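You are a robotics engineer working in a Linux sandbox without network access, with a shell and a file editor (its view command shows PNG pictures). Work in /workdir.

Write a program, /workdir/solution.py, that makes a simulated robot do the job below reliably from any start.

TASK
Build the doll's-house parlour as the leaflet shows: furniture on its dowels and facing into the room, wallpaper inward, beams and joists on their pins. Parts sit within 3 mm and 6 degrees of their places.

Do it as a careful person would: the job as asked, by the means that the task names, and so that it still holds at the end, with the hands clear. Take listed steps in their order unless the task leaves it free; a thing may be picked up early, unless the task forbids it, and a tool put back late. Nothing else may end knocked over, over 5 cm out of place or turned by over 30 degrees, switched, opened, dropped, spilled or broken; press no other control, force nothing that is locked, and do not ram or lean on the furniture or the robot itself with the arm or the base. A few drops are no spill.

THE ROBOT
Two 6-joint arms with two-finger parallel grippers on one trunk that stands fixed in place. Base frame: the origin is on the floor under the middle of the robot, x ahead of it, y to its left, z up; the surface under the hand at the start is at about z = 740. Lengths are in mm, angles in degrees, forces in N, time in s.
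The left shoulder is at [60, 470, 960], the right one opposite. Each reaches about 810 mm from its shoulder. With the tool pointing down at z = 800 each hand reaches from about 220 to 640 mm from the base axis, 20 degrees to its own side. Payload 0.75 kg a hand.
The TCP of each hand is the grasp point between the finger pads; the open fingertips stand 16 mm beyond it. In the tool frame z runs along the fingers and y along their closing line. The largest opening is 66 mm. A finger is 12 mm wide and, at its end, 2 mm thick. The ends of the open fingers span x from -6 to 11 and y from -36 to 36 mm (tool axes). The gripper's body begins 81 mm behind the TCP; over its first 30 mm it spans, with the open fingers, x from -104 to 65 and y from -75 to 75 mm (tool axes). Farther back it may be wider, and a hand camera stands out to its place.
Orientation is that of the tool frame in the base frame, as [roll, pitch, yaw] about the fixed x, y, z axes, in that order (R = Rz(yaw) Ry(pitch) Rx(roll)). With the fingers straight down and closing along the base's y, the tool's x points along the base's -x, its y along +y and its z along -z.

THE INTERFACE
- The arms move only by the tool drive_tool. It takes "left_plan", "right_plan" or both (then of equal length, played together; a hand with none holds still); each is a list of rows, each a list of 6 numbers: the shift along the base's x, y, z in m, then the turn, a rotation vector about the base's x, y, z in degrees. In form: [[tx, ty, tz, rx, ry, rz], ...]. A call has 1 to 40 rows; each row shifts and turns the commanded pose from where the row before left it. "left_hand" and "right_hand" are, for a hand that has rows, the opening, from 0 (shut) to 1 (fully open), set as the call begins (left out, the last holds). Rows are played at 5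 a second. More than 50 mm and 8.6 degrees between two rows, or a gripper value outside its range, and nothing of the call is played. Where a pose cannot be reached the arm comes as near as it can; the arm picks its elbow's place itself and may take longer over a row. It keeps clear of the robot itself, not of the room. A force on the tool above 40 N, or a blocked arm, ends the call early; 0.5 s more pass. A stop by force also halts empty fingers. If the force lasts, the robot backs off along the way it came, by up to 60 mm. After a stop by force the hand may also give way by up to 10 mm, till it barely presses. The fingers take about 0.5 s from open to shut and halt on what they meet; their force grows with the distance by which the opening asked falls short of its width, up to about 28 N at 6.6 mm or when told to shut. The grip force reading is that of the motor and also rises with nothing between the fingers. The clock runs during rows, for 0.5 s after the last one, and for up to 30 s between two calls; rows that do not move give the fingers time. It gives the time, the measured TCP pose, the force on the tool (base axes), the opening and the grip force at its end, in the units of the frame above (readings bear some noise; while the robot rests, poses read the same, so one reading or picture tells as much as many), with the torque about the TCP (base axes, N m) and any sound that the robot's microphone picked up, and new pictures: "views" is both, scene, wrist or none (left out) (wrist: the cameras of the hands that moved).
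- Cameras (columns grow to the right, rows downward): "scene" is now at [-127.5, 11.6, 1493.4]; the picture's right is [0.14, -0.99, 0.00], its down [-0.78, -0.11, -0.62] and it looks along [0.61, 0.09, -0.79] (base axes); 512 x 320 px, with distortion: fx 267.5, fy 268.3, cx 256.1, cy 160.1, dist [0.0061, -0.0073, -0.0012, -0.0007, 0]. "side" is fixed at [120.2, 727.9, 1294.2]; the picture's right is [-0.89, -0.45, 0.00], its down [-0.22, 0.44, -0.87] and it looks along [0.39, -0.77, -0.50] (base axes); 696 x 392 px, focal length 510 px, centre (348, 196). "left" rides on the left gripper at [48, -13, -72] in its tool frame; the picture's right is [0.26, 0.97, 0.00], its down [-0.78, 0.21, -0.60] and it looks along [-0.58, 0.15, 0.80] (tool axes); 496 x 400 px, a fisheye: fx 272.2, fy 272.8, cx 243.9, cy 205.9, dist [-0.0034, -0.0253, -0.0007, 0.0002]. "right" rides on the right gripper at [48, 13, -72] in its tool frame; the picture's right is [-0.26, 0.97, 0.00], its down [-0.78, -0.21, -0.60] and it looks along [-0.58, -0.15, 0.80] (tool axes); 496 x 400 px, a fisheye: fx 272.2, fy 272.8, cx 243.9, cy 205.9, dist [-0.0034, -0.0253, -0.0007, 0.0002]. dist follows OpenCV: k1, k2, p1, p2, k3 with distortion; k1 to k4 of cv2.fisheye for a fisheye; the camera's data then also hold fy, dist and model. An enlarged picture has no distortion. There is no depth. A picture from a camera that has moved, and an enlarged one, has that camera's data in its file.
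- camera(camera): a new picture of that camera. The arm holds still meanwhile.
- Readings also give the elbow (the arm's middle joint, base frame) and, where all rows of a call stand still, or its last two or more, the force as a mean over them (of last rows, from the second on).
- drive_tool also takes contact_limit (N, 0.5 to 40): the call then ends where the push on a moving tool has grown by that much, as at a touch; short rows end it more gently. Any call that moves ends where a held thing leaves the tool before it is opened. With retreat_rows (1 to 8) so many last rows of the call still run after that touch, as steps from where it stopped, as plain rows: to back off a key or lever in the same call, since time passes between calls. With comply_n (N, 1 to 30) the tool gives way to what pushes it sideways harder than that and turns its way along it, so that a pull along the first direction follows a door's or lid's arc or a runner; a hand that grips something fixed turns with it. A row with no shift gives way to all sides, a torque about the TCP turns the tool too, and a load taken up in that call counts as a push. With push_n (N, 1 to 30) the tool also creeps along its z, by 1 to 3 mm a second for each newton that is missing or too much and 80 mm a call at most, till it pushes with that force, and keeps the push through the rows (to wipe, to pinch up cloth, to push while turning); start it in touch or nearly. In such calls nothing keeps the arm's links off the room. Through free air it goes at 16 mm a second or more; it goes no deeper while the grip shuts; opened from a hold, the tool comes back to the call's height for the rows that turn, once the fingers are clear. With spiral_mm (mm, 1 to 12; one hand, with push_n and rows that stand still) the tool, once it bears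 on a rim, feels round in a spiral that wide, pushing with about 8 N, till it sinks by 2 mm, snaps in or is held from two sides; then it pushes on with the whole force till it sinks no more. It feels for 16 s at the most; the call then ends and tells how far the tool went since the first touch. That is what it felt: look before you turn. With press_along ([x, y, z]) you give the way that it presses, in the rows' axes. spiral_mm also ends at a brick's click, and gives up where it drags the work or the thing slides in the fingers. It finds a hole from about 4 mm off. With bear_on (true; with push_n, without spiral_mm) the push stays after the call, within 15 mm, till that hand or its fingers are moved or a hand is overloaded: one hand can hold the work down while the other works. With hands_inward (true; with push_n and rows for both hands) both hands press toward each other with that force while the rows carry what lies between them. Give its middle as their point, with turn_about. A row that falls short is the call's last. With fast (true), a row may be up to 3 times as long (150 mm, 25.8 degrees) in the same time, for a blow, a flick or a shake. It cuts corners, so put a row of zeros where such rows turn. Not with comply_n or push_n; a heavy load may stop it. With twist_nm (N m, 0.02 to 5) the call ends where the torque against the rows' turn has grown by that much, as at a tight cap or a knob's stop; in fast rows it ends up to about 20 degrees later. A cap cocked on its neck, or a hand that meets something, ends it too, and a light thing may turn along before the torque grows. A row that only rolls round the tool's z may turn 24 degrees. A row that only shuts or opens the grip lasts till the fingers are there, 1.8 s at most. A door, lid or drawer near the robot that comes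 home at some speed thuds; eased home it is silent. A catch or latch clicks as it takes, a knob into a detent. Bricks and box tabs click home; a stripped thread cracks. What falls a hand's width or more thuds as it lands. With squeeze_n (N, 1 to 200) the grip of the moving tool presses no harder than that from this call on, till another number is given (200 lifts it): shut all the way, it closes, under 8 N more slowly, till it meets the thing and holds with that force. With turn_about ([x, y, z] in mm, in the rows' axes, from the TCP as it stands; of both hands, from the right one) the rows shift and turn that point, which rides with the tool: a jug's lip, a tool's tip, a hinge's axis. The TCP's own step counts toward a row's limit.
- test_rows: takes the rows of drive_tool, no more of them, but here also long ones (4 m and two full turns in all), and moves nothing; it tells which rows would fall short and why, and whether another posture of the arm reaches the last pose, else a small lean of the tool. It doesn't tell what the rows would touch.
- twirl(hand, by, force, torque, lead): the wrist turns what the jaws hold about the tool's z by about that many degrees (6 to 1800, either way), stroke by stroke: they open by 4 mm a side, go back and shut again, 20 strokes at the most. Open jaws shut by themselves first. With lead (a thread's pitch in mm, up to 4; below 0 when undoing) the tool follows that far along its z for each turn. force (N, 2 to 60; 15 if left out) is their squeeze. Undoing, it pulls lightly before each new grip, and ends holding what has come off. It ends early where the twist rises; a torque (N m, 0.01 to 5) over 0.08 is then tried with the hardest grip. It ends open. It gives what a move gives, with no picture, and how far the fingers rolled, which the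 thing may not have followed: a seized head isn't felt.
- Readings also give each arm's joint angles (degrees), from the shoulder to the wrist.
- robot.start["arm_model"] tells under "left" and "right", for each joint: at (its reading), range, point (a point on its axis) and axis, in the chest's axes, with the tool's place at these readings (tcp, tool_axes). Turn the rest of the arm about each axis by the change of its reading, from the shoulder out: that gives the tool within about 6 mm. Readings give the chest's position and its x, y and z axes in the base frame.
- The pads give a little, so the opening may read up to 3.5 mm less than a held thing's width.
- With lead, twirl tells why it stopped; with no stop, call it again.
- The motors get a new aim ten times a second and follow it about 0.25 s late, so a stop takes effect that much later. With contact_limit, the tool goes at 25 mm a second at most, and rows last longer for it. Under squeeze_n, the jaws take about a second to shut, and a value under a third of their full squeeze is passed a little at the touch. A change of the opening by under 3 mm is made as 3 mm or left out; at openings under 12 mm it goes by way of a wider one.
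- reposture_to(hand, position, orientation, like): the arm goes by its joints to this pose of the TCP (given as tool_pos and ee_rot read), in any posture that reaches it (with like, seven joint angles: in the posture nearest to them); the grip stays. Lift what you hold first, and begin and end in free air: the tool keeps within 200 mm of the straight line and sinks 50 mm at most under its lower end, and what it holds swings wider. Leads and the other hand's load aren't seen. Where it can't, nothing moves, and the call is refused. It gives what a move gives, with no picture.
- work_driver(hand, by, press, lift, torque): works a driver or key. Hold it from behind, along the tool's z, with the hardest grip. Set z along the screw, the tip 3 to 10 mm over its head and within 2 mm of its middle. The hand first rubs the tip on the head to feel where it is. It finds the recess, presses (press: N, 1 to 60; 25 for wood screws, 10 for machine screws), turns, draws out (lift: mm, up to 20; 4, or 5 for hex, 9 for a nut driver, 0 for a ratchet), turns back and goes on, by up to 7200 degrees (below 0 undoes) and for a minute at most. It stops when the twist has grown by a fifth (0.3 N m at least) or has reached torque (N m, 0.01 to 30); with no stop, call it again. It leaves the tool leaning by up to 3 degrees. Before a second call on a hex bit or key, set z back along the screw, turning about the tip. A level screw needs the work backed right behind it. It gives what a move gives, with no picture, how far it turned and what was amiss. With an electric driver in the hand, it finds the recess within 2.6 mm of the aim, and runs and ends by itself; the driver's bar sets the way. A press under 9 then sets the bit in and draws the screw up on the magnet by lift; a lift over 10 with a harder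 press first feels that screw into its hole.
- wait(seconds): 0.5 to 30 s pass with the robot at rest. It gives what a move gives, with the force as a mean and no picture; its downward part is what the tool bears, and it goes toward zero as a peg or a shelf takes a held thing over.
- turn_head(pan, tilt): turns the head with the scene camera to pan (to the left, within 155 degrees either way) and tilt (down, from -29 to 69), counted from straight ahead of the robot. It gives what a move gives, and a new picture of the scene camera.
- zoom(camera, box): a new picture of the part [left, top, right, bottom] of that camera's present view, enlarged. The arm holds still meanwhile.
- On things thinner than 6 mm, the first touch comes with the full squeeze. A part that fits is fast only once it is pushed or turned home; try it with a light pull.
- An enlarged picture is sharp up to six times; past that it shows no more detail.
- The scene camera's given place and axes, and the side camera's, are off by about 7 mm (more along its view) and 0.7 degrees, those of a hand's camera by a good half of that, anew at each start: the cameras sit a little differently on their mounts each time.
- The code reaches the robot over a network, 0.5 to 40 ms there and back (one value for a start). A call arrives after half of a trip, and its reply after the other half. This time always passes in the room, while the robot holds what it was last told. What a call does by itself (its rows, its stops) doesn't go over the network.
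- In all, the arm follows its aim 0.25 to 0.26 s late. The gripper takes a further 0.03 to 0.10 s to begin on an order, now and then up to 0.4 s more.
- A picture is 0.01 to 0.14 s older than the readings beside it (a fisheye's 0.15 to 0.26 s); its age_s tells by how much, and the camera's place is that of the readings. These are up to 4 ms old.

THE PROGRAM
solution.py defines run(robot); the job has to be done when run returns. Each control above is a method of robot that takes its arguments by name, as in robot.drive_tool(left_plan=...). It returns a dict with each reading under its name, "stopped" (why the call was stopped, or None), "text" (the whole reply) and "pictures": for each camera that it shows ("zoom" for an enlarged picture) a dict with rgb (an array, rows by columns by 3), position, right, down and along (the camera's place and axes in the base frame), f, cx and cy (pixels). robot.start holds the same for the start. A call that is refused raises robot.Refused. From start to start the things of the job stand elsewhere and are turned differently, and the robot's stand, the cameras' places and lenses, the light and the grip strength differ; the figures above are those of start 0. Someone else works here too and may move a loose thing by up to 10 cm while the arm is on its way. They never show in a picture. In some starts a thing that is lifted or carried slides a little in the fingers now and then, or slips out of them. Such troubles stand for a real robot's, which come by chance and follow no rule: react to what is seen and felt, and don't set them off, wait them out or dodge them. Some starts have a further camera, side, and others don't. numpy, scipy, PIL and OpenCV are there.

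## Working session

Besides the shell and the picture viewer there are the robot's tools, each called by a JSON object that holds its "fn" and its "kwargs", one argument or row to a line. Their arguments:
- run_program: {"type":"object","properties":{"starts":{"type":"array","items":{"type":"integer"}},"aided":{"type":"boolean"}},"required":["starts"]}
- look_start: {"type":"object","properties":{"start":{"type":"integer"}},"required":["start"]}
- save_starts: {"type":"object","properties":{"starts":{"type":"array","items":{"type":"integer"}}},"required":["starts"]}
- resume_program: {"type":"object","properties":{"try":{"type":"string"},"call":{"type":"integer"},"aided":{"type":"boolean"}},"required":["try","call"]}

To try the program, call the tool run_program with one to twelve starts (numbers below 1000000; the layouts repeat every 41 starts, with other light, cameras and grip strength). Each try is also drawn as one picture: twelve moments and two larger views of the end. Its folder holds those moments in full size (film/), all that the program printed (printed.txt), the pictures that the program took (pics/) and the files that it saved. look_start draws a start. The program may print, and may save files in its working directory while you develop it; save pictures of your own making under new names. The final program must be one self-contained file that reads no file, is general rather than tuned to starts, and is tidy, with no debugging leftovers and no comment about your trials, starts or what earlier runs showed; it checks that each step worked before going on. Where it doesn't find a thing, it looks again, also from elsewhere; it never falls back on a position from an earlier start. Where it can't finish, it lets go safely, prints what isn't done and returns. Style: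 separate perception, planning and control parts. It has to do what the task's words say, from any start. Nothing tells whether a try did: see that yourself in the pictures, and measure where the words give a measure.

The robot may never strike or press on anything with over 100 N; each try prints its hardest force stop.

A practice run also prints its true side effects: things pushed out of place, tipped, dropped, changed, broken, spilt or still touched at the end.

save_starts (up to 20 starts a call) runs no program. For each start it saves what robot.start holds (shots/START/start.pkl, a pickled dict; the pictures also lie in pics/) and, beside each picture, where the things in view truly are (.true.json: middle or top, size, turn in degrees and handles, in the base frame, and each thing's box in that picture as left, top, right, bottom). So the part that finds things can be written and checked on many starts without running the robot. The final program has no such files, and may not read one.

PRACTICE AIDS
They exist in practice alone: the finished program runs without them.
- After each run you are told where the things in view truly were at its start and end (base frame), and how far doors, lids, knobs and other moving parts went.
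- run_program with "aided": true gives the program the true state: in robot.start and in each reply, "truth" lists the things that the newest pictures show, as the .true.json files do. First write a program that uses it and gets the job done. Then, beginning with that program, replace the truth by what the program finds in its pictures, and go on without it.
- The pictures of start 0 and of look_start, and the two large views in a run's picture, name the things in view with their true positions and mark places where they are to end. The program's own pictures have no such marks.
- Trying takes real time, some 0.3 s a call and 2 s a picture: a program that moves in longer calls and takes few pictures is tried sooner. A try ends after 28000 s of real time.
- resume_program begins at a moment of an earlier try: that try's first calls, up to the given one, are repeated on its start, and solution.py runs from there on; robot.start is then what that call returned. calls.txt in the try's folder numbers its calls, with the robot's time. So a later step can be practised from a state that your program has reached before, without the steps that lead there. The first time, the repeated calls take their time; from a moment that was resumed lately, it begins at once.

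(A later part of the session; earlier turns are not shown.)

```bash
cd /workdir; cat src/22_reckon.py src/23_world.py src/24_kit.py src/25_search.py
```

```text
class Reckoning:
    """Where the kit and the hands truly are, given what the motors read.

    A Kalman filter learns the kit's place and each arm's errors (of its joints' zeros, gears
    and sag, and of its links) from what the hand cameras see. It also follows a remainder that
    holds only near the present posture.
    """

    ARM = np.r_[[1.6] * 6, [0.5] * 12, [0.3] * 6, [0.06] * 3, [0.12] * 3, [1.0] * 8, [0.5] * 3]
    FLEETING = np.r_[24:30, 38:41]

    def __init__(self, kit):
        self.first_kit, self.last = kit, {}
        self.covariance = np.diag(np.r_[12, 12, 12, 0.8, self.ARM, self.ARM] ** 2)
        self.state = np.zeros(len(self.covariance))

    @property
    def kit(self):
        return pose(self.first_kit[:3, 3] + self.state[:3], turn(self.state[3] * Z) @ self.first_kit[:3, :3])

    def _slots(self, side):
        return 4 + np.arange(len(self.ARM)) + (side < 0) * len(self.ARM)

    @staticmethod
    def _features(side, q):
        links, angle = link_poses(side, q), np.radians(q - (30, 35, 75, 0, 60, 0))
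        sag = gravity_levers(side, q) @ (1.0, 0.55, 0.4)
        bend = np.hstack([np.diag(f) for f in (np.ones(6), np.sin(angle), np.cos(angle) - 1, sag, np.ones(6))])
        return bend, np.c_[np.eye(3), links[1, :3, 2], links[2, :3, 2], links[5, :3, :3], np.eye(3)]

    def errors(self, side, q):
        """What has to be added to the joint angles, and then to the tool's position."""
        bend, shift = self._features(side, q)
        state = self.state[self._slots(side)]
        return bend @ state[:30], shift @ state[30:]

    def tool(self, side, q):
        """The tool's pose in the kit frame at these readings."""
        bend, shift = self.errors(side, q)
        return inverse(self.kit) @ shifted(forward(side, q + bend), shift)

    def readings(self, side, tool):
        """The readings at which the tool has this pose in the kit frame."""
        goal = self.kit @ tool
        q = backward(side, goal)
        for _ in range(3):
            bend, shift = self.errors(side, q)
            q = backward(side, shifted(goal, -shift)) - bend
        return q

    def arrive(self, side, q):
        kept = np.exp(-np.linalg.norm(q - self.last.get(side, q)) / 40)
        self.last[side], slots = q, self._slots(side)[self.FLEETING]
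        self.state[slots] *= kept
        self.covariance[slots] *= kept
        self.covariance[:, slots] *= kept
        self.covariance[slots, slots] += (1 - kept ** 2) * self.ARM[self.FLEETING] ** 2

    def _sensitivity(self, side, q, pivot):
        bend, shift = self._features(side, q)
        kit, H = self.kit, np.zeros((6, len(self.state)))
        H[:3, :3], H[:, 3] = -np.eye(3), -np.r_[np.radians(np.cross(Z, apply(kit, pivot) - kit[:3, 3])), Z]
        H[:, self._slots(side)] = np.c_[joint_motions(side, q + self.errors(side, q)[0], apply(kit, pivot)) @ bend,
                                        np.vstack([shift, 0 * shift])]
        return np.kron(np.eye(2), kit[:3, :3].T) @ H

    def doubt(self, side, q, pivot):
        """Covariance of the hand's pose, as a motion about pivot."""
        H = self._sensitivity(side, q, pivot)
        return H @ self.covariance @ H.T + spread_of(0.25, 0.07)

    def learn(self, side, q, pivot, twist, information):
        """Take in that the hand was seen to lie off by twist."""
        prior = self.doubt(side, q, pivot)
        gain = self.covariance @ self._sensitivity(side, q, pivot).T @ np.linalg.inv(prior)
        self.state += gain @ twist
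        self.covariance -= gain @ (prior - np.linalg.inv(np.linalg.inv(prior) + information)) @ gain.T


class Part(Body):
    """A loose part: where it is, how surely, and which hand holds it."""

    def __init__(self, kind, at, doubt):
        super().__init__(kind, SHAPES[kind], at)
        self.doubt, self.holder, self.grip, self.hold, self.place = doubt, None, None, None, None


class World:
    """What is known of the bench and the arms, in the kit frame."""

    def __init__(self, kit, hands):
        self.reckoning, self.hands, self.parts = Reckoning(kit), hands, []

    def tool(self, hand):
        return self.reckoning.tool(hand.side, hand.q)

    def links(self, hand):
        bend, shift = self.reckoning.errors(hand.side, hand.q)
        return inverse(self.reckoning.kit) @ pose(shift) @ link_poses(hand.side, hand.q + bend)

    def other(self, hand):
        return next(h for h in self.hands if h is not hand)

    def load(self, hand):
        return next((part for part in self.parts if part.holder is hand), None)

    def loose(self):
        return [part for part in self.parts if not part.holder and not part.place]

    def unseat(self, part):
        if part.place:
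            part.place.part, part.place = None, None

    def forget(self, part):
        self.unseat(part)
        self.parts.remove(part)

    def refresh(self, _reply=None):
        for hand in self.hands:
            self.reckoning.arrive(hand.side, hand.q)
        for part in self.parts:
            if part.holder:
                part.pose = self.tool(part.holder) @ part.grip

    def attach(self, part, hand):
        part.holder, part.grip = hand, inverse(self.tool(hand)) @ part.pose

    def finger_masks(self, hand, tool=None):
        tool = self.tool(hand) if tool is None else tool
        return [Body("finger", FINGER_MASKS[s], tool @ pose((0, s * hand.opening / 2, 0))) for s in (-1, 1)]

    def arm_masks(self, hand):
        links = self.links(hand)
        return (self.finger_masks(hand) + [Body("palm", PALM_MASKS[hand.side], links[5])]
                + [Body("link", shape, links[k]) for k, shape in LINK_MASKS.items()])


def find_kit(view):
    """The kit's pose in the frame of view.pose, from a picture of the whole bench; None if it isn't there."""
    cell = 6.0
    xs, ys = np.meshgrid(np.arange(-100, 1200, cell), np.arange(-900, 900, cell), indexing="ij")
    pixels = view.project(np.dstack([xs, ys, np.full_like(xs, 755)]))
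    hues = np.ascontiguousarray(tone(view.sample(pixels))[..., 1:], np.float32)
    us, vs = np.meshgrid(np.arange(-432, 433, cell), np.arange(-432, 433, cell), indexing="ij")
    eye = np.array([0, 0, 5000.0])
    plan = Hits(FIXTURES, eye, unit(np.dstack([us, vs, 0 * us]).reshape(-1, 3) - eye))
    pattern = np.nan_to_num(tone(plan.colour)[:, 1:]).reshape(us.shape + (2,)).astype(np.float32)
    region = ((us > MAT_X[0] - 30) & (us < MAT_X[1] + 30) & (np.abs(vs) < MAT_Y[1] + 30)).astype(np.float32)
    pattern = (pattern - pattern[region > 0].mean(0)) * region[..., None]
    best, middle = (0, None), (len(us) - 1) / 2
    for yaw in range(-90, 91, 5):
        turned = cv2.warpAffine(pattern, cv2.getRotationMatrix2D((middle, middle), yaw, 1), us.shape)
        _, score, _, (column, row) = cv2.minMaxLoc(cv2.matchTemplate(hues, turned, cv2.TM_CCORR))
        if score > best[0]:
            best = score, upright(xs[row, 0] + middle * cell, ys[0, column] + middle * cell, 750, yaw)
    if best[1] is None:
        return None
    read = view.pose
    view.pose = inverse(best[1]) @ read
    view.balance(FIXTURES)

    def move(M):
        view.pose = inverse(M) @ view.pose

    fit = align(lambda: [Outline(view, FIXTURES)], move, np.zeros(3), spread_of(9, (0.7, 0.7, 2)), rounds=6)
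    if fit is None or fit.share < 0.4:
        return None
    level = turn(yaw_of(read @ inverse(view.pose)) * Z)
    return pose(read[:3, 3] - level @ view.pose[:3, 3], level)


# ======================================================================================
# Perception: finding parts wherever and however they lie
# ======================================================================================

def resting_turns(kind):
    """The rotations in which a part can rest on a level surface, one of each set that look alike."""
    shape, kept = SHAPES[kind], np.zeros((0, 3, 3))
    planes = np.unique(ConvexHull(shape.points).equations.round(5), axis=0)
    step = min(np.degrees(9 / shape.radius), 15)
    for plane in sorted(planes, key=lambda p: p[2]):
        height = -plane[:3] @ shape.centre - plane[3]
        slant = np.linalg.norm(np.cross(planes[:, :3], plane[:3]), axis=1)
        margins = -(planes[:, :3] @ (shape.centre + height * plane[:3]) + planes[:, 3])[slant > 0.01] / slant[slant > 0.01]
        if margins.min() > 0.08 * height:
            down = Rotation.align_vectors([-Z], [plane[:3]])[0].as_matrix()
            for yaw in np.linspace(0, 360, 4 * int(90 / step + 1), endpoint=False):
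                alike = turn(yaw * Z) @ down @ SYMMETRIES[kind][:, :3, :3]
                if not (np.einsum("aij,bij->ab", kept, alike) > 1 + 2 * np.cos(np.radians(0.7 * step))).any():
                    kept = np.vstack([kept, alike[:1]])
    return kept


RESTING_TURNS = Book(resting_turns)


def surface(bodies, xy, way=1):
    """Heights at which some bodies are first met from above (or from below); nan where they aren't."""
    eye = np.r_[xy.mean(0), 4000 * way]
    rays = unit(np.c_[xy, np.zeros(len(xy))] - eye)
    hits = Hits(bodies, eye, rays)
    return np.where(hits.body >= 0, eye[2] + hits.distance * rays[:, 2], np.nan)


def settled(shape, at, ground, tipping=0.0):
    """The poses into which a part would sink on the ground; more than one if it is near tipping."""
    corners, centre = apply(at, shape.points), apply(at, shape.centre)
    low, high = corners.min(0), corners.max(0)
    xy = np.array(list(itertools.product(*[np.arange(low[k] + 0.4, high[k], 1.7) for k in (0, 1)])))
    lift = np.nan_to_num(surface(ground, xy), nan=BENCH_TOP) - surface([Body("", shape, at)], xy, -1)
    cloud = np.c_[xy - centre[:2], lift][np.isfinite(lift)]
    planes = ConvexHull(np.vstack([cloud, cloud[::7] - 99 * Z]), qhull_options="QJ").equations
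    planes = planes[planes[:, 2] > 0.85]
    poses = [shifted(at, cloud[:, 2].max() * Z)] if not len(planes) else []
    for offset in tipping * np.array([(0, 0), (1, 0), (-1, 0), (0, 1), (0, -1)] if len(planes) else np.zeros((0, 2))):
        plane = planes[(-(planes[:, :2] @ offset + planes[:, 3]) / planes[:, 2]).argmin()]
        tilt = np.degrees(np.cross(Z, plane[:3])) if plane[2] < 0.9995 else np.zeros(3)
        rest = motion(np.r_[0, 0, -plane[3] / plane[2], tilt], centre) @ at
        if all(np.linalg.norm(gap(rest, other)) > 4 for other in poses):
            poses.append(rest)
    return poses


def on_free_bench(points):
    return (points[..., 0] > BENCH_X[0]) & (points[..., 0] < MAT_X[1] + 28) & (np.abs(points[..., 1]) < BENCH_Y - 30)


def likeness(seen, expected):
    """From 0 to 1: how well tones match, allowing for light and shade."""
    light = np.maximum(np.abs(seen[..., 0] - expected[..., 0] + 0.12) - 0.33, 0) / 0.25
    warmth = seen[..., 1:] - expected[..., 1:]
    return np.exp(-0.5 * (light ** 2 + (warmth[..., 0] / 0.075) ** 2 + ((warmth[..., 1] - warmth[..., 0]) / 0.1) ** 2))


class Evidence:
    """What a view shows beyond the things already known, for trying out guesses at a part's pose."""

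    DIRECTIONS = np.array([(np.cos(a), np.sin(a)) for a in np.arange(8) * np.pi / 8], np.float32)

    def __init__(self, view, known):
        self.view, size = view, tuple(view.size.tolist())
        grid = np.stack(np.meshgrid(*[np.arange(0.5, n, 2) for n in size]), -1)
        hits = Hits(list(known) + view.masks, view.pose[:3, 3], view.rays(grid.reshape(-1, 2)))

        def image(values):
            return cv2.resize(np.float32(values).reshape(*grid.shape[:2], -1), size, interpolation=cv2.INTER_NEAREST)

        tones = tone(cv2.GaussianBlur(view.rgb, (0, 0), 0.9)).astype(np.float32)
        expected = tone(hits.colour)
        misfit = view.sample(grid, tones).reshape(-1, 3) - expected
        on_bench = (hits.albedo == BENCH).all(1) & (hits.normal[:, 2] > 0.9)
        if on_bench.sum() > 300:
            expected[on_bench] += np.median(misfit[on_bench], 0) - view.tint
        self.tones, expected = tones - np.float32(view.tint), image(np.nan_to_num(expected))
        near = [np.roll(expected, shift, (0, 1)) for shift in ((0, 0), (2, 0), (-2, 0), (0, 2), (0, -2))]
        self.explained = np.max([likeness(self.tones, tones) for tones in near], 0)
        self.shaded = np.maximum(self.explained, 0.6 * likeness(self.tones, expected + np.float32((-0.6, 0.01, 0.02))))
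        self.depth = image(np.where(hits.trust > 0, hits.distance, 0) * view.inside(grid.reshape(-1, 2)))
        self.searched = image((hits.trust > 0) & on_free_bench(self.at_height(grid.reshape(-1, 2), BENCH_TOP)))
        self.known_edges = cv2.dilate(np.float32(np.abs(cv2.Laplacian(expected, -1)).max(2) > 0.1), np.ones((5, 5)))
        slopes = np.stack([cv2.Sobel(tones * np.float32((1, 1.5, 1)), -1, *order) for order in ((1, 0), (0, 1))], -1) / 8
        power = ((slopes @ self.DIRECTIONS.T) ** 2).sum(2)
        total = (slopes ** 2).sum((2, 3))[..., None] + 1e-9
        self.edges = np.float32((power / total) ** 3 * total / (total + 0.035 ** 2) * (1 - 0.4 * self.known_edges[..., None]))
        self.widened = {}

    def _scale(self, point):
        return self.view.focal[0] / np.linalg.norm(point - self.view.pose[:3, 3])

    def at_height(self, pixels, height):
        rays, eye = self.view.rays(pixels), self.view.pose[:3, 3]
        return eye + rays * (height - eye[2]) / np.minimum(rays[..., 2:], -0.05)

    def spots(self, shape, count):
        """(Strength, point) where something of a part's colours shows that nothing known accounts for."""
        colours = np.unique(shape.colours, axis=0)
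        fits = np.max([likeness(self.tones, tone(c * shade)) for c in colours for shade in (1, SHADE)], 0)
        busy = cv2.blur(self.edges.max(2) * (1 - self.known_edges), (5, 5))
        strange = np.maximum(1 - self.shaded, 1.5 * np.maximum(busy - 0.25, 0)) * self.searched
        scale = self._scale(self.at_height(self.view.size / 2, 0))
        heat, found = cv2.GaussianBlur(np.float32(fits * strange), (0, 0), 9 * scale), []
        for _ in range(count):
            _, strength, _, pixel = cv2.minMaxLoc(heat)
            found.append((strength, self.at_height(pixel, 10)))
            cv2.circle(heat, pixel, int(0.9 * shape.radius * scale), 0, -1)
        return found

    def test(self, shape, at, reach=0.0, step=1.0):
        """The best (score, pose) of a part moved across the view by up to reach mm, at steps of that size."""
        view, body = self.view, Body("", shape, at)
        scale, corners = self._scale(body.middle), view.project(apply(at, shape.points))
        if not view.inside(corners, -reach * scale).any() or corners.min() < -2000:
            return 0.0, at
        pitch = shape.radius / 11
        outline = Outline(view, [body], (), max(pitch * scale, 2), 160)
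        inner = np.stack(np.meshgrid(*[np.arange(a, b, pitch * scale) for a, b in zip(corners.min(0), corners.max(0))]), -1).reshape(-1, 2)
        hits = Hits([body], view.pose[:3, 3], view.rays(inner))
        inner, distance, colours, normals = (values[hits.body == 0] for values in (inner, hits.distance, hits.colour, hits.normal))
        steps = np.arange(-(reach // step), reach // step + 1) * step * scale
        shifts = np.stack(np.meshgrid(steps, steps), -1).reshape(-1, 1, 2)
        width = 2 * int(0.6 * step * scale + 0.7) + 1
        if width not in self.widened:
            self.widened[width] = cv2.dilate(self.edges, np.ones((width, width)))

        def look(pixels, distances):
            columns, rows = np.clip(np.rint(pixels + shifts), 0, view.size - 1).astype(int).transpose(2, 0, 1)
            return rows, columns, self.depth[rows, columns] > distances - 6 - 0.7 * min(reach, 20)

        rows, columns, seen = look(inner, distance)
        tones, level = self.tones[rows, columns], normals[:, 2] > 0.9
        alike = likeness(tones, np.float32(tone(colours)))
        for glare in (40, 100) if view.fisheye else ():
            alike[:, level] = np.maximum(alike[:, level], 0.8 * likeness(tones[:, level], np.float32(tone(colours[level] + glare))))
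        gain = alike - np.maximum(self.shaded[rows, columns], 0.35)
        colour = (gain * seen).sum(1)
        rows, columns, seen = look(outline.pixels, outline.distance)
        edges = self.widened[width][rows, columns, np.abs(outline.across @ self.DIRECTIONS.T).argmax(1)]
        scores = (colour + 1.6 * ((edges - 0.22 - 0.012 * width) * seen) @ np.sqrt(outline.trust)) / 100
        pixel = view.project(body.middle) + shifts[scores.argmax(), 0]
        return scores.max(), shifted(at, self.at_height(pixel, body.middle[2]) - body.middle) if reach else at

    def guesses(self, kind, spot, ground):
        """The few likeliest poses of a part about some point, each resting on the ground."""
        shape, eye = SHAPES[kind], self.view.pose[:3, 3]
        level = np.nan_to_num(surface(ground, spot[None, :2]), nan=BENCH_TOP)[0].clip(BENCH_TOP, FLOOR_TOP)
        tried = []
        for R in RESTING_TURNS[kind]:
            middle = self.at_height(self.view.project(spot), level + (R @ shape.middle)[2] - (shape.points @ R[2]).min())
            tried.append(self.test(shape, pose(middle - R @ shape.middle, R), 0.75 * shape.radius, max(shape.radius / 18, 2)))
        tried = [self.test(shape, at, shape.radius / 7, 1.2) for _, at in sorted(tried, key=lambda t: -t[0])[:30]]
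        found = []
        for _, at in sorted(tried, key=lambda t: -t[0])[:9]:
            for _ in range(2):
                middle = apply(at, shape.middle)
                rise = apply(settled(shape, at, ground)[0], shape.middle)[2] - middle[2]
                at = shifted(at, (eye - middle) * np.clip(rise, -15, 15) / (eye - middle)[2])
            for rest in settled(shape, at, ground, 6):
                found += [self.test(shape, turned, 4, 1) for turned in
                          (motion(np.r_[0, 0, 0, angle * Z], apply(rest, shape.middle)) @ rest for angle in np.array([-1, 0, 1]) * 170 / shape.radius)]
        return distinct(kind, [(score + 0.15 * (lean_of(at) < 25), at) for score, at in found
                               if on_free_bench(apply(at, shape.middle))], 5)


def difference(kind, A, B):
    """How far a part's corners lie apart at two poses, its symmetries allowed for."""
    shape = SHAPES[kind]
    corners = np.c_[brick(*zip(shape.low, shape.high)), np.ones(8)].T
    return np.linalg.norm(A @ corners - B @ SYMMETRIES[kind] @ corners, axis=1).max(1).min()


def distinct(kind, scored, count):
    """The best of some (score, pose) that differ from each other."""
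    kept = []
    for score, at in sorted(scored, key=lambda entry: -entry[0]):
        if len(kept) < count and all(difference(kind, at, other) > 7 for _, other in kept):
            kept.append((score, at))
    return kept
```

```bash
cd /workdir; cat src/26_eyes.py src/27_finder.py src/30_paths.py
```

```text
class Eyes:
    """Takes pictures, and corrects the world by them."""

    def __init__(self, link, world, head_view):
        self.link, self.world, self.head_view = link, world, head_view
        self.head_view.doubt = repivot(spread_of((1, 1, 2), 0.15), np.zeros(3), head_view.pose[:3, 3])
        self.mounts, self.lenses = {}, {}

    def calibrate(self, hand, replies):
        """Find how a hand's camera sits on it, from pictures of its fingers at several openings."""
        views = [View(reply["pictures"][hand.name]) for reply in replies]
        given = inverse(hand.read_tool) @ views[-1].read_pose
        fingers = [[Body("finger", FINGERS[s], pose((0, s * reply[hand.name + "_opening"] / 2, 0))) for s in (-1, 1)]
                   for reply in replies]
        for view, pair in zip(views, fingers):
            view.pose = given
            view.balance(pair)

        def move(M):
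            for view in views:
                view.pose = inverse(M) @ view.pose

        fit = align(lambda: [Outline(v, f, (), 3) for v, f in zip(views, fingers)], move, given[:3, 3], spread_of(4, 0.4), 6)
        good = fit is not None and fit.share > 0.4
        self.mounts[hand], self.lenses[hand] = views[0].pose if good else given, views[0]
        return good

    def _settle(self, view, doubt, others, carried=()):
        """Correct a view's pose by the fixtures in it. Returns the Fit, or None if they don't show."""
        before, view.doubt = view.pose, doubt
        view.balance([*FIXTURES, *others, *carried])
        fit = locate_camera(view, FIXTURES, others, doubt, carried)
        if fit is None or fit.count < 20 or fit.share < 0.3:
            view.pose = before
            return None
        view.doubt = np.linalg.inv(np.linalg.inv(doubt) + fit.information / 4)
        return fit

    def from_hand(self, hand, reply=None):
        """A view from a hand's camera; this also corrects the reckoning of that arm."""
        world = self.world
        view = View((reply or self.link.call("camera", camera=hand.name))["pictures"][hand.name])
        view.pose = before = world.tool(hand) @ self.mounts[hand]
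        load, pivot = world.load(hand), before[:3, 3]
        carried = world.finger_masks(hand) + ([Body(load.name, load.shape, load.pose)] if load else [])
        others = [p for p in world.parts if p is not load] + world.arm_masks(world.other(hand))
        fit = self._settle(view, world.reckoning.doubt(hand.side, hand.q, pivot), others, carried)
        if fit:
            world.reckoning.learn(hand.side, hand.q, pivot, gap(before, view.pose), fit.information / 8)
            world.refresh()
        view.masks = world.finger_masks(hand) + world.arm_masks(world.other(hand))
        return view

    def from_head(self, points, border=12):
        """An enlarged view from the head, of the region round some points."""
        head, world = self.head_view, self.world
        pixels = head.project(points)
        half = max((np.ptp(pixels, axis=0) / 2 + border) / head.size).clip(0.5 / 5.5, 0.5) * head.size
        middle = np.clip((pixels.min(0) + pixels.max(0)) / 2, half, head.size - half)
        reply = self.link.call("zoom", camera="scene", box=np.rint(np.r_[middle - half, middle + half]).astype(int).tolist())
        view = View(reply["pictures"]["zoom"])
        view.pose = head.pose @ inverse(head.read_pose) @ view.read_pose
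        view.masks = [mask for hand in world.hands for mask in world.arm_masks(hand)]
        self._settle(view, head.doubt, world.parts + view.masks)
        return view

    def _outline(self, view, part):
        return Outline(view, [part], FIXTURES + [p for p in self.world.parts if p is not part] + view.masks, 3.0, 500, 0.04)

    def try_fit(self, part, views, doubt):
        """Fit a part to some views, without changing it. Returns the pose, and the Fit unless the part is hidden."""
        before, pivot = part.pose, part.middle

        def move(M):
            part.pose = M @ part.pose

        fit = align(lambda: [self._outline(view, part) for view in views], move, pivot, doubt,
                    slack_of=lambda view: view.slack(pivot))
        after, part.pose = part.pose, before
        return after, fit

    def _information(self, view, part):
        """What a view would tell of a part's pose, as an inverse covariance about its middle."""
        outline = self._outline(view, part)
        J = outline.jacobian(part.middle)
        gram = (J.T * outline.trust * np.clip(np.nan_to_num(np.abs(outline.step).max(1), nan=0.2) / 0.5, 0, 1) ** 2) @ J / 2
        return np.linalg.inv(np.eye(6) + gram @ view.slack(part.middle)) @ gram

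    def best_vantage(self, hand, vantages, part, views):
        """Of some (cost, tool pose), the pose from which a hand's camera adds most to the views of a part's foot."""
        world, low, high = self.world, part.shape.low, part.shape.high
        known = np.linalg.inv(spread_of(2, 2)) + sum(self._information(view, part) for view in views)
        feet = apply(part.pose, [(low[0], 0, low[2]), (high[0], 0, low[2])])

        def blur(vantage):
            cost, tool = vantage
            view, fingers = copy.copy(self.lenses[hand]), world.finger_masks(hand, tool)
            view.pose, view.masks = tool @ self.mounts[hand], fingers + world.arm_masks(world.other(hand))
            J = Outline(view, FIXTURES, world.parts + view.masks, 16, 150).jacobian(view.pose[:3, 3])
            view.doubt = np.linalg.inv(np.linalg.inv(spread_of(1, 0.25)) + J.T @ J / 3)
            doubt = np.linalg.inv(known + self._information(view, part))
            return sum(np.sqrt(np.diag(repivot(doubt, part.middle, foot))[:3] @ (1, 1, 0.4)) for foot in feet) + 0.03 * cost

        return min(vantages, key=blur)[1]


STANDING = spread_of((2.5, 2.5, 0.7), (1, 2, 4))
WALLS = ("door wall", "window wall", "long wall")

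# What each slot of the racks and rails may hold, in the order in which the head sees them.
SLOTS = ([[("post", upright(-145, y, 14, -90))] for y in (194, 246, 298, 350)]
         + [[(kind, upright(x, 272, 0, yaw)) for yaw in (-90, 90) for kind in WALLS] for x in (-45, 25, 95)]
         + [[(kind, upright(x, -275, 7.8, -90))] for kind, x in (("joist", -37), ("joist", 6), ("beam", 54), ("beam", 102))])

# The parts of the kit, those first that are least easily taken for others.
INVENTORY = {"long wall": 1, "door wall": 1, "window wall": 1, "table": 1, "fireplace": 1, "beam": 2,
             "post": 4, "clock": 1, "armchair": 1, "joist": 2, "dresser": 1}


def flipped(part):
    """The poses of a part turned about or over, in which it may look much the same."""
    return [part.pose @ motion(np.r_[0, 0, 0, 180 * axis], part.shape.middle) for axis in (X, Y, Z)]


WEIGHT=40
class Finder:
    """Finds the parts, and notices when one has gone from where it was."""

    SURE, LIKELY = 1.1, 0.45

    def __init__(self, world, eyes):
        self.world, self.eyes = world, eyes

    def missing(self):
        return [kind for kind, count in INVENTORY.items()
                for _ in range(count - sum(part.name == kind for part in self.world.parts))]

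    def overview(self):
        return [self.eyes.from_head(brick((-240, 150), ys, (0, 60))) for ys in ((-650, -100), (-270, 270), (100, 650))]

    def _others(self, part=None):
        return FIXTURES + [p for p in self.world.parts if p is not part]

    def _fit_best(self, part, views, guesses):
        """Fit a part at some (bonus, pose, doubt), and leave it at the best if the views back that. Returns its Fit."""
        before, fitted = part.pose, []
        for bonus, part.pose, doubt in guesses:
            at, fit = self.eyes.try_fit(part, views, doubt)
            if fit:
                fitted.append((bonus + fit.worth, at, fit))
        _, at, fit = max(fitted, key=lambda entry: entry[0], default=(0, before, None))
        part.pose = at if fit and fit.backing > 4 else before
        if part.holder:
            self.world.attach(part, part.holder)
        return fit

    def locate(self, part, views, doubt, rivals=(), flips=False):
        """Measure a part. Returns the share of its edges that show, or None if it is hidden.

        Some rivals, as (pose, doubt), are tried too, and so is the part turned about or over,
        if flips are asked for and one of them looks likelier.
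        """
        guesses = [(12, part.pose, doubt)] + [(0, *rival) for rival in rivals]
        if flips:
            evidence, poses = [Evidence(view, self._others(part)) for view in views], [part.pose] + flipped(part)
            scores = [sum(e.test(part.shape, at, 3, 1.4)[0] for e in evidence) for at in poses]
            guesses += [(0, at, STANDING) for score, at in zip(scores, poses) if score > scores[0] + 0.15]
        fit = self._fit_best(part, views, guesses)
        return fit.share if fit and abs(fit.backing) > 4 else None

    def _adopt(self, evidence, kind, poses):
        """Take a part into the world at the best of some poses, if the picture backs it well enough."""
        part = Part(kind, poses[0], STANDING)
        guesses = [(WEIGHT * (evidence.test(part.shape, at, 2, 1)[0] - 0.2 * (lean_of(at) > 25)), at, STANDING) for at in poses]
        fit = self._fit_best(part, [evidence.view], guesses)
        if not fit or fit.backing < 8 or evidence.test(part.shape, part.pose)[0] < self.LIKELY:
            return None
        self.world.parts.append(part)
        return part

    def check_slots(self):
        racks, rails = (self.eyes.from_head(brick(*span)) for span in (((-165, 100), (175, 370), (0, 120)), ((-50, 120), (-390, -160), (0, 20))))
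        for slot in SLOTS:
            evidence = Evidence(racks if slot[0][1][1, 3] > 0 else rails, self._others())
            tried = {kind: [] for kind, _ in slot if kind in self.missing()}
            for kind, at in slot:
                ways = itertools.product(range(-96, 97, 12), (-8, -4, 0, 4, 8)) if kind in ("beam", "joist") else [(0, 0)]
                if kind in tried:
                    tried[kind] += [evidence.test(SHAPES[kind], at @ upright(along, 0, 0, yaw), 8, 1.5) for along, yaw in ways]
            if tried:
                kind = max(tried, key=lambda k: max(score for score, _ in tried[k]))
                poses = [at for _, at in distinct(kind, tried[kind], 2)]
                if kind in ("beam", "joist"):
                    poses += [rest for at in poses for rest in settled(SHAPES[kind], at, FIXTURES, 12)]
                self._adopt(evidence, kind, poses)

    def search(self, kind, views):
        """Look for one part in some views, and take it into the world if it is found."""
        shape, ground = SHAPES[kind], self._others()
        spots = [(*spot, evidence) for evidence in (Evidence(view, ground) for view in views) for spot in evidence.spots(shape, 4)]
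        tried, best = [], (0, None, None)
        for strength, spot, evidence in sorted(spots, key=lambda s: -s[0]):
            if len(tried) < 5 and best[0] < self.SURE and strength > 0.12 and all(np.linalg.norm(spot - s) > 0.45 * shape.radius for s in tried):
                tried.append(spot)
                guesses = evidence.guesses(kind, spot, ground)
                if guesses and guesses[0][0] > best[0]:
                    best = guesses[0][0], guesses, evidence
        score, guesses, evidence = best
        if score < 0.6 * self.LIKELY:
            return None
        middle = apply(guesses[0][1], shape.middle)
        if not evidence.view.fisheye:
            evidence = Evidence(self.eyes.from_head(middle + np.array(brick(*[both(shape.radius)] * 3))), ground)
        if score < self.SURE:
            guesses = distinct(kind, guesses + evidence.guesses(kind, middle, ground), 7)
        return self._adopt(evidence, kind, [at for _, at in guesses])

    def find_missing(self, views):
        found = [self.search(kind, views) for kind in self.missing()]
        return [part for part in found if part]

    def gone(self, parts, views):
        """Those of some parts that the views show gone from where they were."""
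        fits = [self.eyes.try_fit(part, views, part.doubt / 3)[1] for part in parts]
        return [part for part, fit in zip(parts, fits) if fit and fit.backing < -3]


# ======================================================================================
# Planning: clearance and paths
# ======================================================================================

SURROUNDINGS = [(np.array([brick((0, 60), (-310, 345), (0, 330))], float), pose((155, 0, BENCH_TOP), turn(24 * Y))),
                (np.array([brick((40, 340), (425, 660), (BENCH_TOP, 50)), brick((140, 340), (-640, -460), (BENCH_TOP, 35)),
                           brick((-700, 600), (-760, -650), (-100, 900))], float), np.eye(4))]
TRUNK = np.array([brick((-100, 180), both(600), (600, 842))]
                 + [brick((-100, 150), side * 470 + both(55), (600, 1015)) for side in (-1, 1)], float)


class Obstacles:
    """Boxes to keep clear of, from a list of (corners of pieces, pose)."""

    def __init__(self, groups):
        low = np.vstack([corners.min(1) for corners, _ in groups])
        high = np.vstack([corners.max(1) for corners, _ in groups])
        poses = np.array([T for corners, T in groups for _ in corners])
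        self.half, self.axes = (high - low) / 2, poses[:, :3, :3]
        self.centre = np.einsum("kij,kj->ki", self.axes, (low + high) / 2) + poses[:, :3, 3]
        self.extent = np.einsum("kij,kj->ki", np.abs(self.axes), self.half)

    def clearance(self, pieces, poses, cap):
        """For each pose, the least gap (at most cap) between the pieces and the boxes."""
        if not len(poses):
            return np.zeros(0)
        corners = np.einsum("nij,mcj->nmci", poses[:, :3, :3], pieces, optimize=True) + poses[:, None, None, :3, 3]
        low, high = corners.min(2), corners.max(2)
        near = np.flatnonzero(((self.centre + self.extent > low.min((0, 1)) - cap)
                               & (self.centre - self.extent < high.max((0, 1)) + cap)).all(1))
        apart = np.maximum(np.abs((low + high)[:, :, None] / 2 - self.centre[near])
                           - (high - low)[:, :, None] / 2 - self.extent[near], 0)
        n, m, k = np.nonzero((apart ** 2).sum(-1) < cap ** 2)
        least, k = np.full(len(poses), float(cap)), near[k]
        if len(n):
            c = ((corners[n, m] - self.centre[k, None]) @ self.axes[k]).astype(np.float32)
            edges = c[:, [2, 1, 4, 5, 6, 7]] - c[:, [0, 0, 0, 1, 2, 3]]
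            faces = np.cross(edges[:, [0, 0, 0, 1, 1]], edges[:, [1, 2, 5, 2, 5]])
            own = np.eye(3, dtype=np.float32)
            axes = np.concatenate([faces, np.broadcast_to(own, (len(c), 3, 3)),
                                   np.cross(edges[:, :, None], own).reshape(-1, 18, 3)], 1)
            length = np.linalg.norm(axes, axis=2)
            shadow = c @ axes.transpose(0, 2, 1)
            gaps = np.maximum(shadow.min(1), -shadow.max(1)) - (np.abs(axes) @ self.half[k, :, None])[..., 0]
            np.minimum.at(least, n, np.where(length > 1e-3, gaps / (length + 1e-9), -np.inf).max(1))
        return least


class Space:
    """The room that one arm has, with what it carries. Its joint angles are the true ones."""

    def __init__(self, side, kit, bend, obstacles, opening, load=None):
        self.side, self.kit, self.bend, self.obstacles = side, kit, bend, obstacles
        self.pieces = hand_pieces(side, opening)
        if load is not None:
            self.pieces = np.vstack([self.pieces, load])

    def joints(self, tools):
        return backward(self.side, self.kit @ tools)

    def tools(self, q):
        return inverse(self.kit) @ forward(self.side, q)

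    def reaches(self, q, margin=0.0):
        return within_limits(q - self.bend, margin) & (q[..., 2] > JOINT_LOW[2] - 2 + margin)

    def clearance(self, q, cap=40):
        links = inverse(self.kit) @ link_poses(self.side, np.atleast_2d(q))
        return np.minimum(self.obstacles.clearance(self.pieces, links[:, 5], cap),
                          self.obstacles.clearance(FOREARM, links[:, 2], cap))

    def strides(self, q):
        """How far the hand's quickest corner goes between postures."""
        tools = forward(self.side, q)
        corners = np.einsum("nij,cj->nci", tools[:, :3, :3], self.pieces[:, [0, 3, 5, 6]].reshape(-1, 3))
        return np.linalg.norm(np.diff(corners + tools[:, None, :3, 3], axis=0), axis=2).max(1)

    def line(self, a, b, step=10):
        """Postures from a to b, straight in the joints."""
        length = self.strides(np.linspace(a, b, 5)).sum()
        return np.linspace(a, b, int(length / step) + 2)

    def straight(self, a, b, step=5):
        """Postures that take the tool straight from pose a to pose b."""
        count = int(np.linalg.norm(gap(a, b) * (1, 1, 1, 2, 2, 2)) / step) + 2
        return self.joints(np.array([blend(a, b, share) for share in np.linspace(0, 1, count)]))

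    def _ways_out(self, q):
        """Short ways from a posture into freer air: up, back along the fingers, or some of each."""
        tool, ways = self.tools(q), [q[None]]
        inward = unit((apply(inverse(self.kit), SHOULDER * (1, self.side, 1)) - tool[:3, 3]) * (1, 1, 0))
        for rise, back in ((50, 0), (110, 0), (170, 0), (40, 50), (110, 60), (0, 60)):
            for pull in (0, 15, 40, 80):
                way = self.straight(tool, shifted(tool, rise * Z - back * tool[:3, 2] + pull * inward), 12)
                if self.reaches(way[2:]).all() and np.abs(np.diff(way, axis=0)).max() < 15:
                    ways.append(way)
                    break
        return ways

    def _weigh(self, way, least):
        """A way, its clearances, and a cost for its time and its narrows."""
        clear = self.clearance(way)
        cost = self.strides(way) @ (1 / pace_for(clear[1:]) + np.maximum(1 - clear[1:] / 14, 0) ** 2)
        return way, clear, cost if clear.min() >= least else np.inf

    def route(self, start, goal):
        """A clear way between two postures and its clearances, or None."""
        ends = self.clearance(np.array([start, goal]))
        best = self._weigh(self.line(start, goal), min(ends.min() - 1.2, 3))
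        if best[2] < 1.3 * self.strides(best[0]).sum() / pace_for(40) + 6:
            return best[:2]
        outs, ins = ([w for w in (self._weigh(way, min(end - 1.2, 2)) for way in self._ways_out(q)) if w[2] < np.inf]
                     for q, end in zip((start, goal), ends))
        pairs = sorted(itertools.product(outs, ins), key=lambda p: p[0][2] + p[1][2] - 1.2 * (p[0][1][-1] + p[1][1][-1]))
        random = np.random.default_rng(1)
        for attempt in range(90 if pairs else 0):
            a, b = pairs[attempt % min(len(pairs), 10)]
            stops = [a[0][-1], b[0][-1]]
            if attempt >= 6:
                via = np.mean(stops, 0) + (0, -18, 0, 0, 0, 0) + random.normal(size=6) * (8, 10, 10, 20, 15, 30)
                stops.insert(1, np.clip(via, JOINT_LOW + 8, JOINT_HIGH - 8))
            middle = self._weigh(np.vstack([self.line(p, q)[1:] for p, q in zip(stops, stops[1:])]),
                                 min(a[1][-1] - 1.2, b[1][-1] - 1.2, 6))
            if a[2] + middle[2] + b[2] < best[2]:
                best = (np.vstack([a[0], middle[0], b[0][-2::-1]]), np.r_[a[1], middle[1], b[1][-2::-1]], a[2] + middle[2] + b[2])
            if attempt >= 3 and best[2] < a[2] + b[2] + 25 + 2 * attempt:
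                break
        return best[:2] if best[2] < np.inf else None


def pace_for(clearance):
    """Millimetres a row at which the soft arm still keeps to its path closely enough."""
    return np.clip(1.3 * np.asarray(clearance, float), 6, 52)
```

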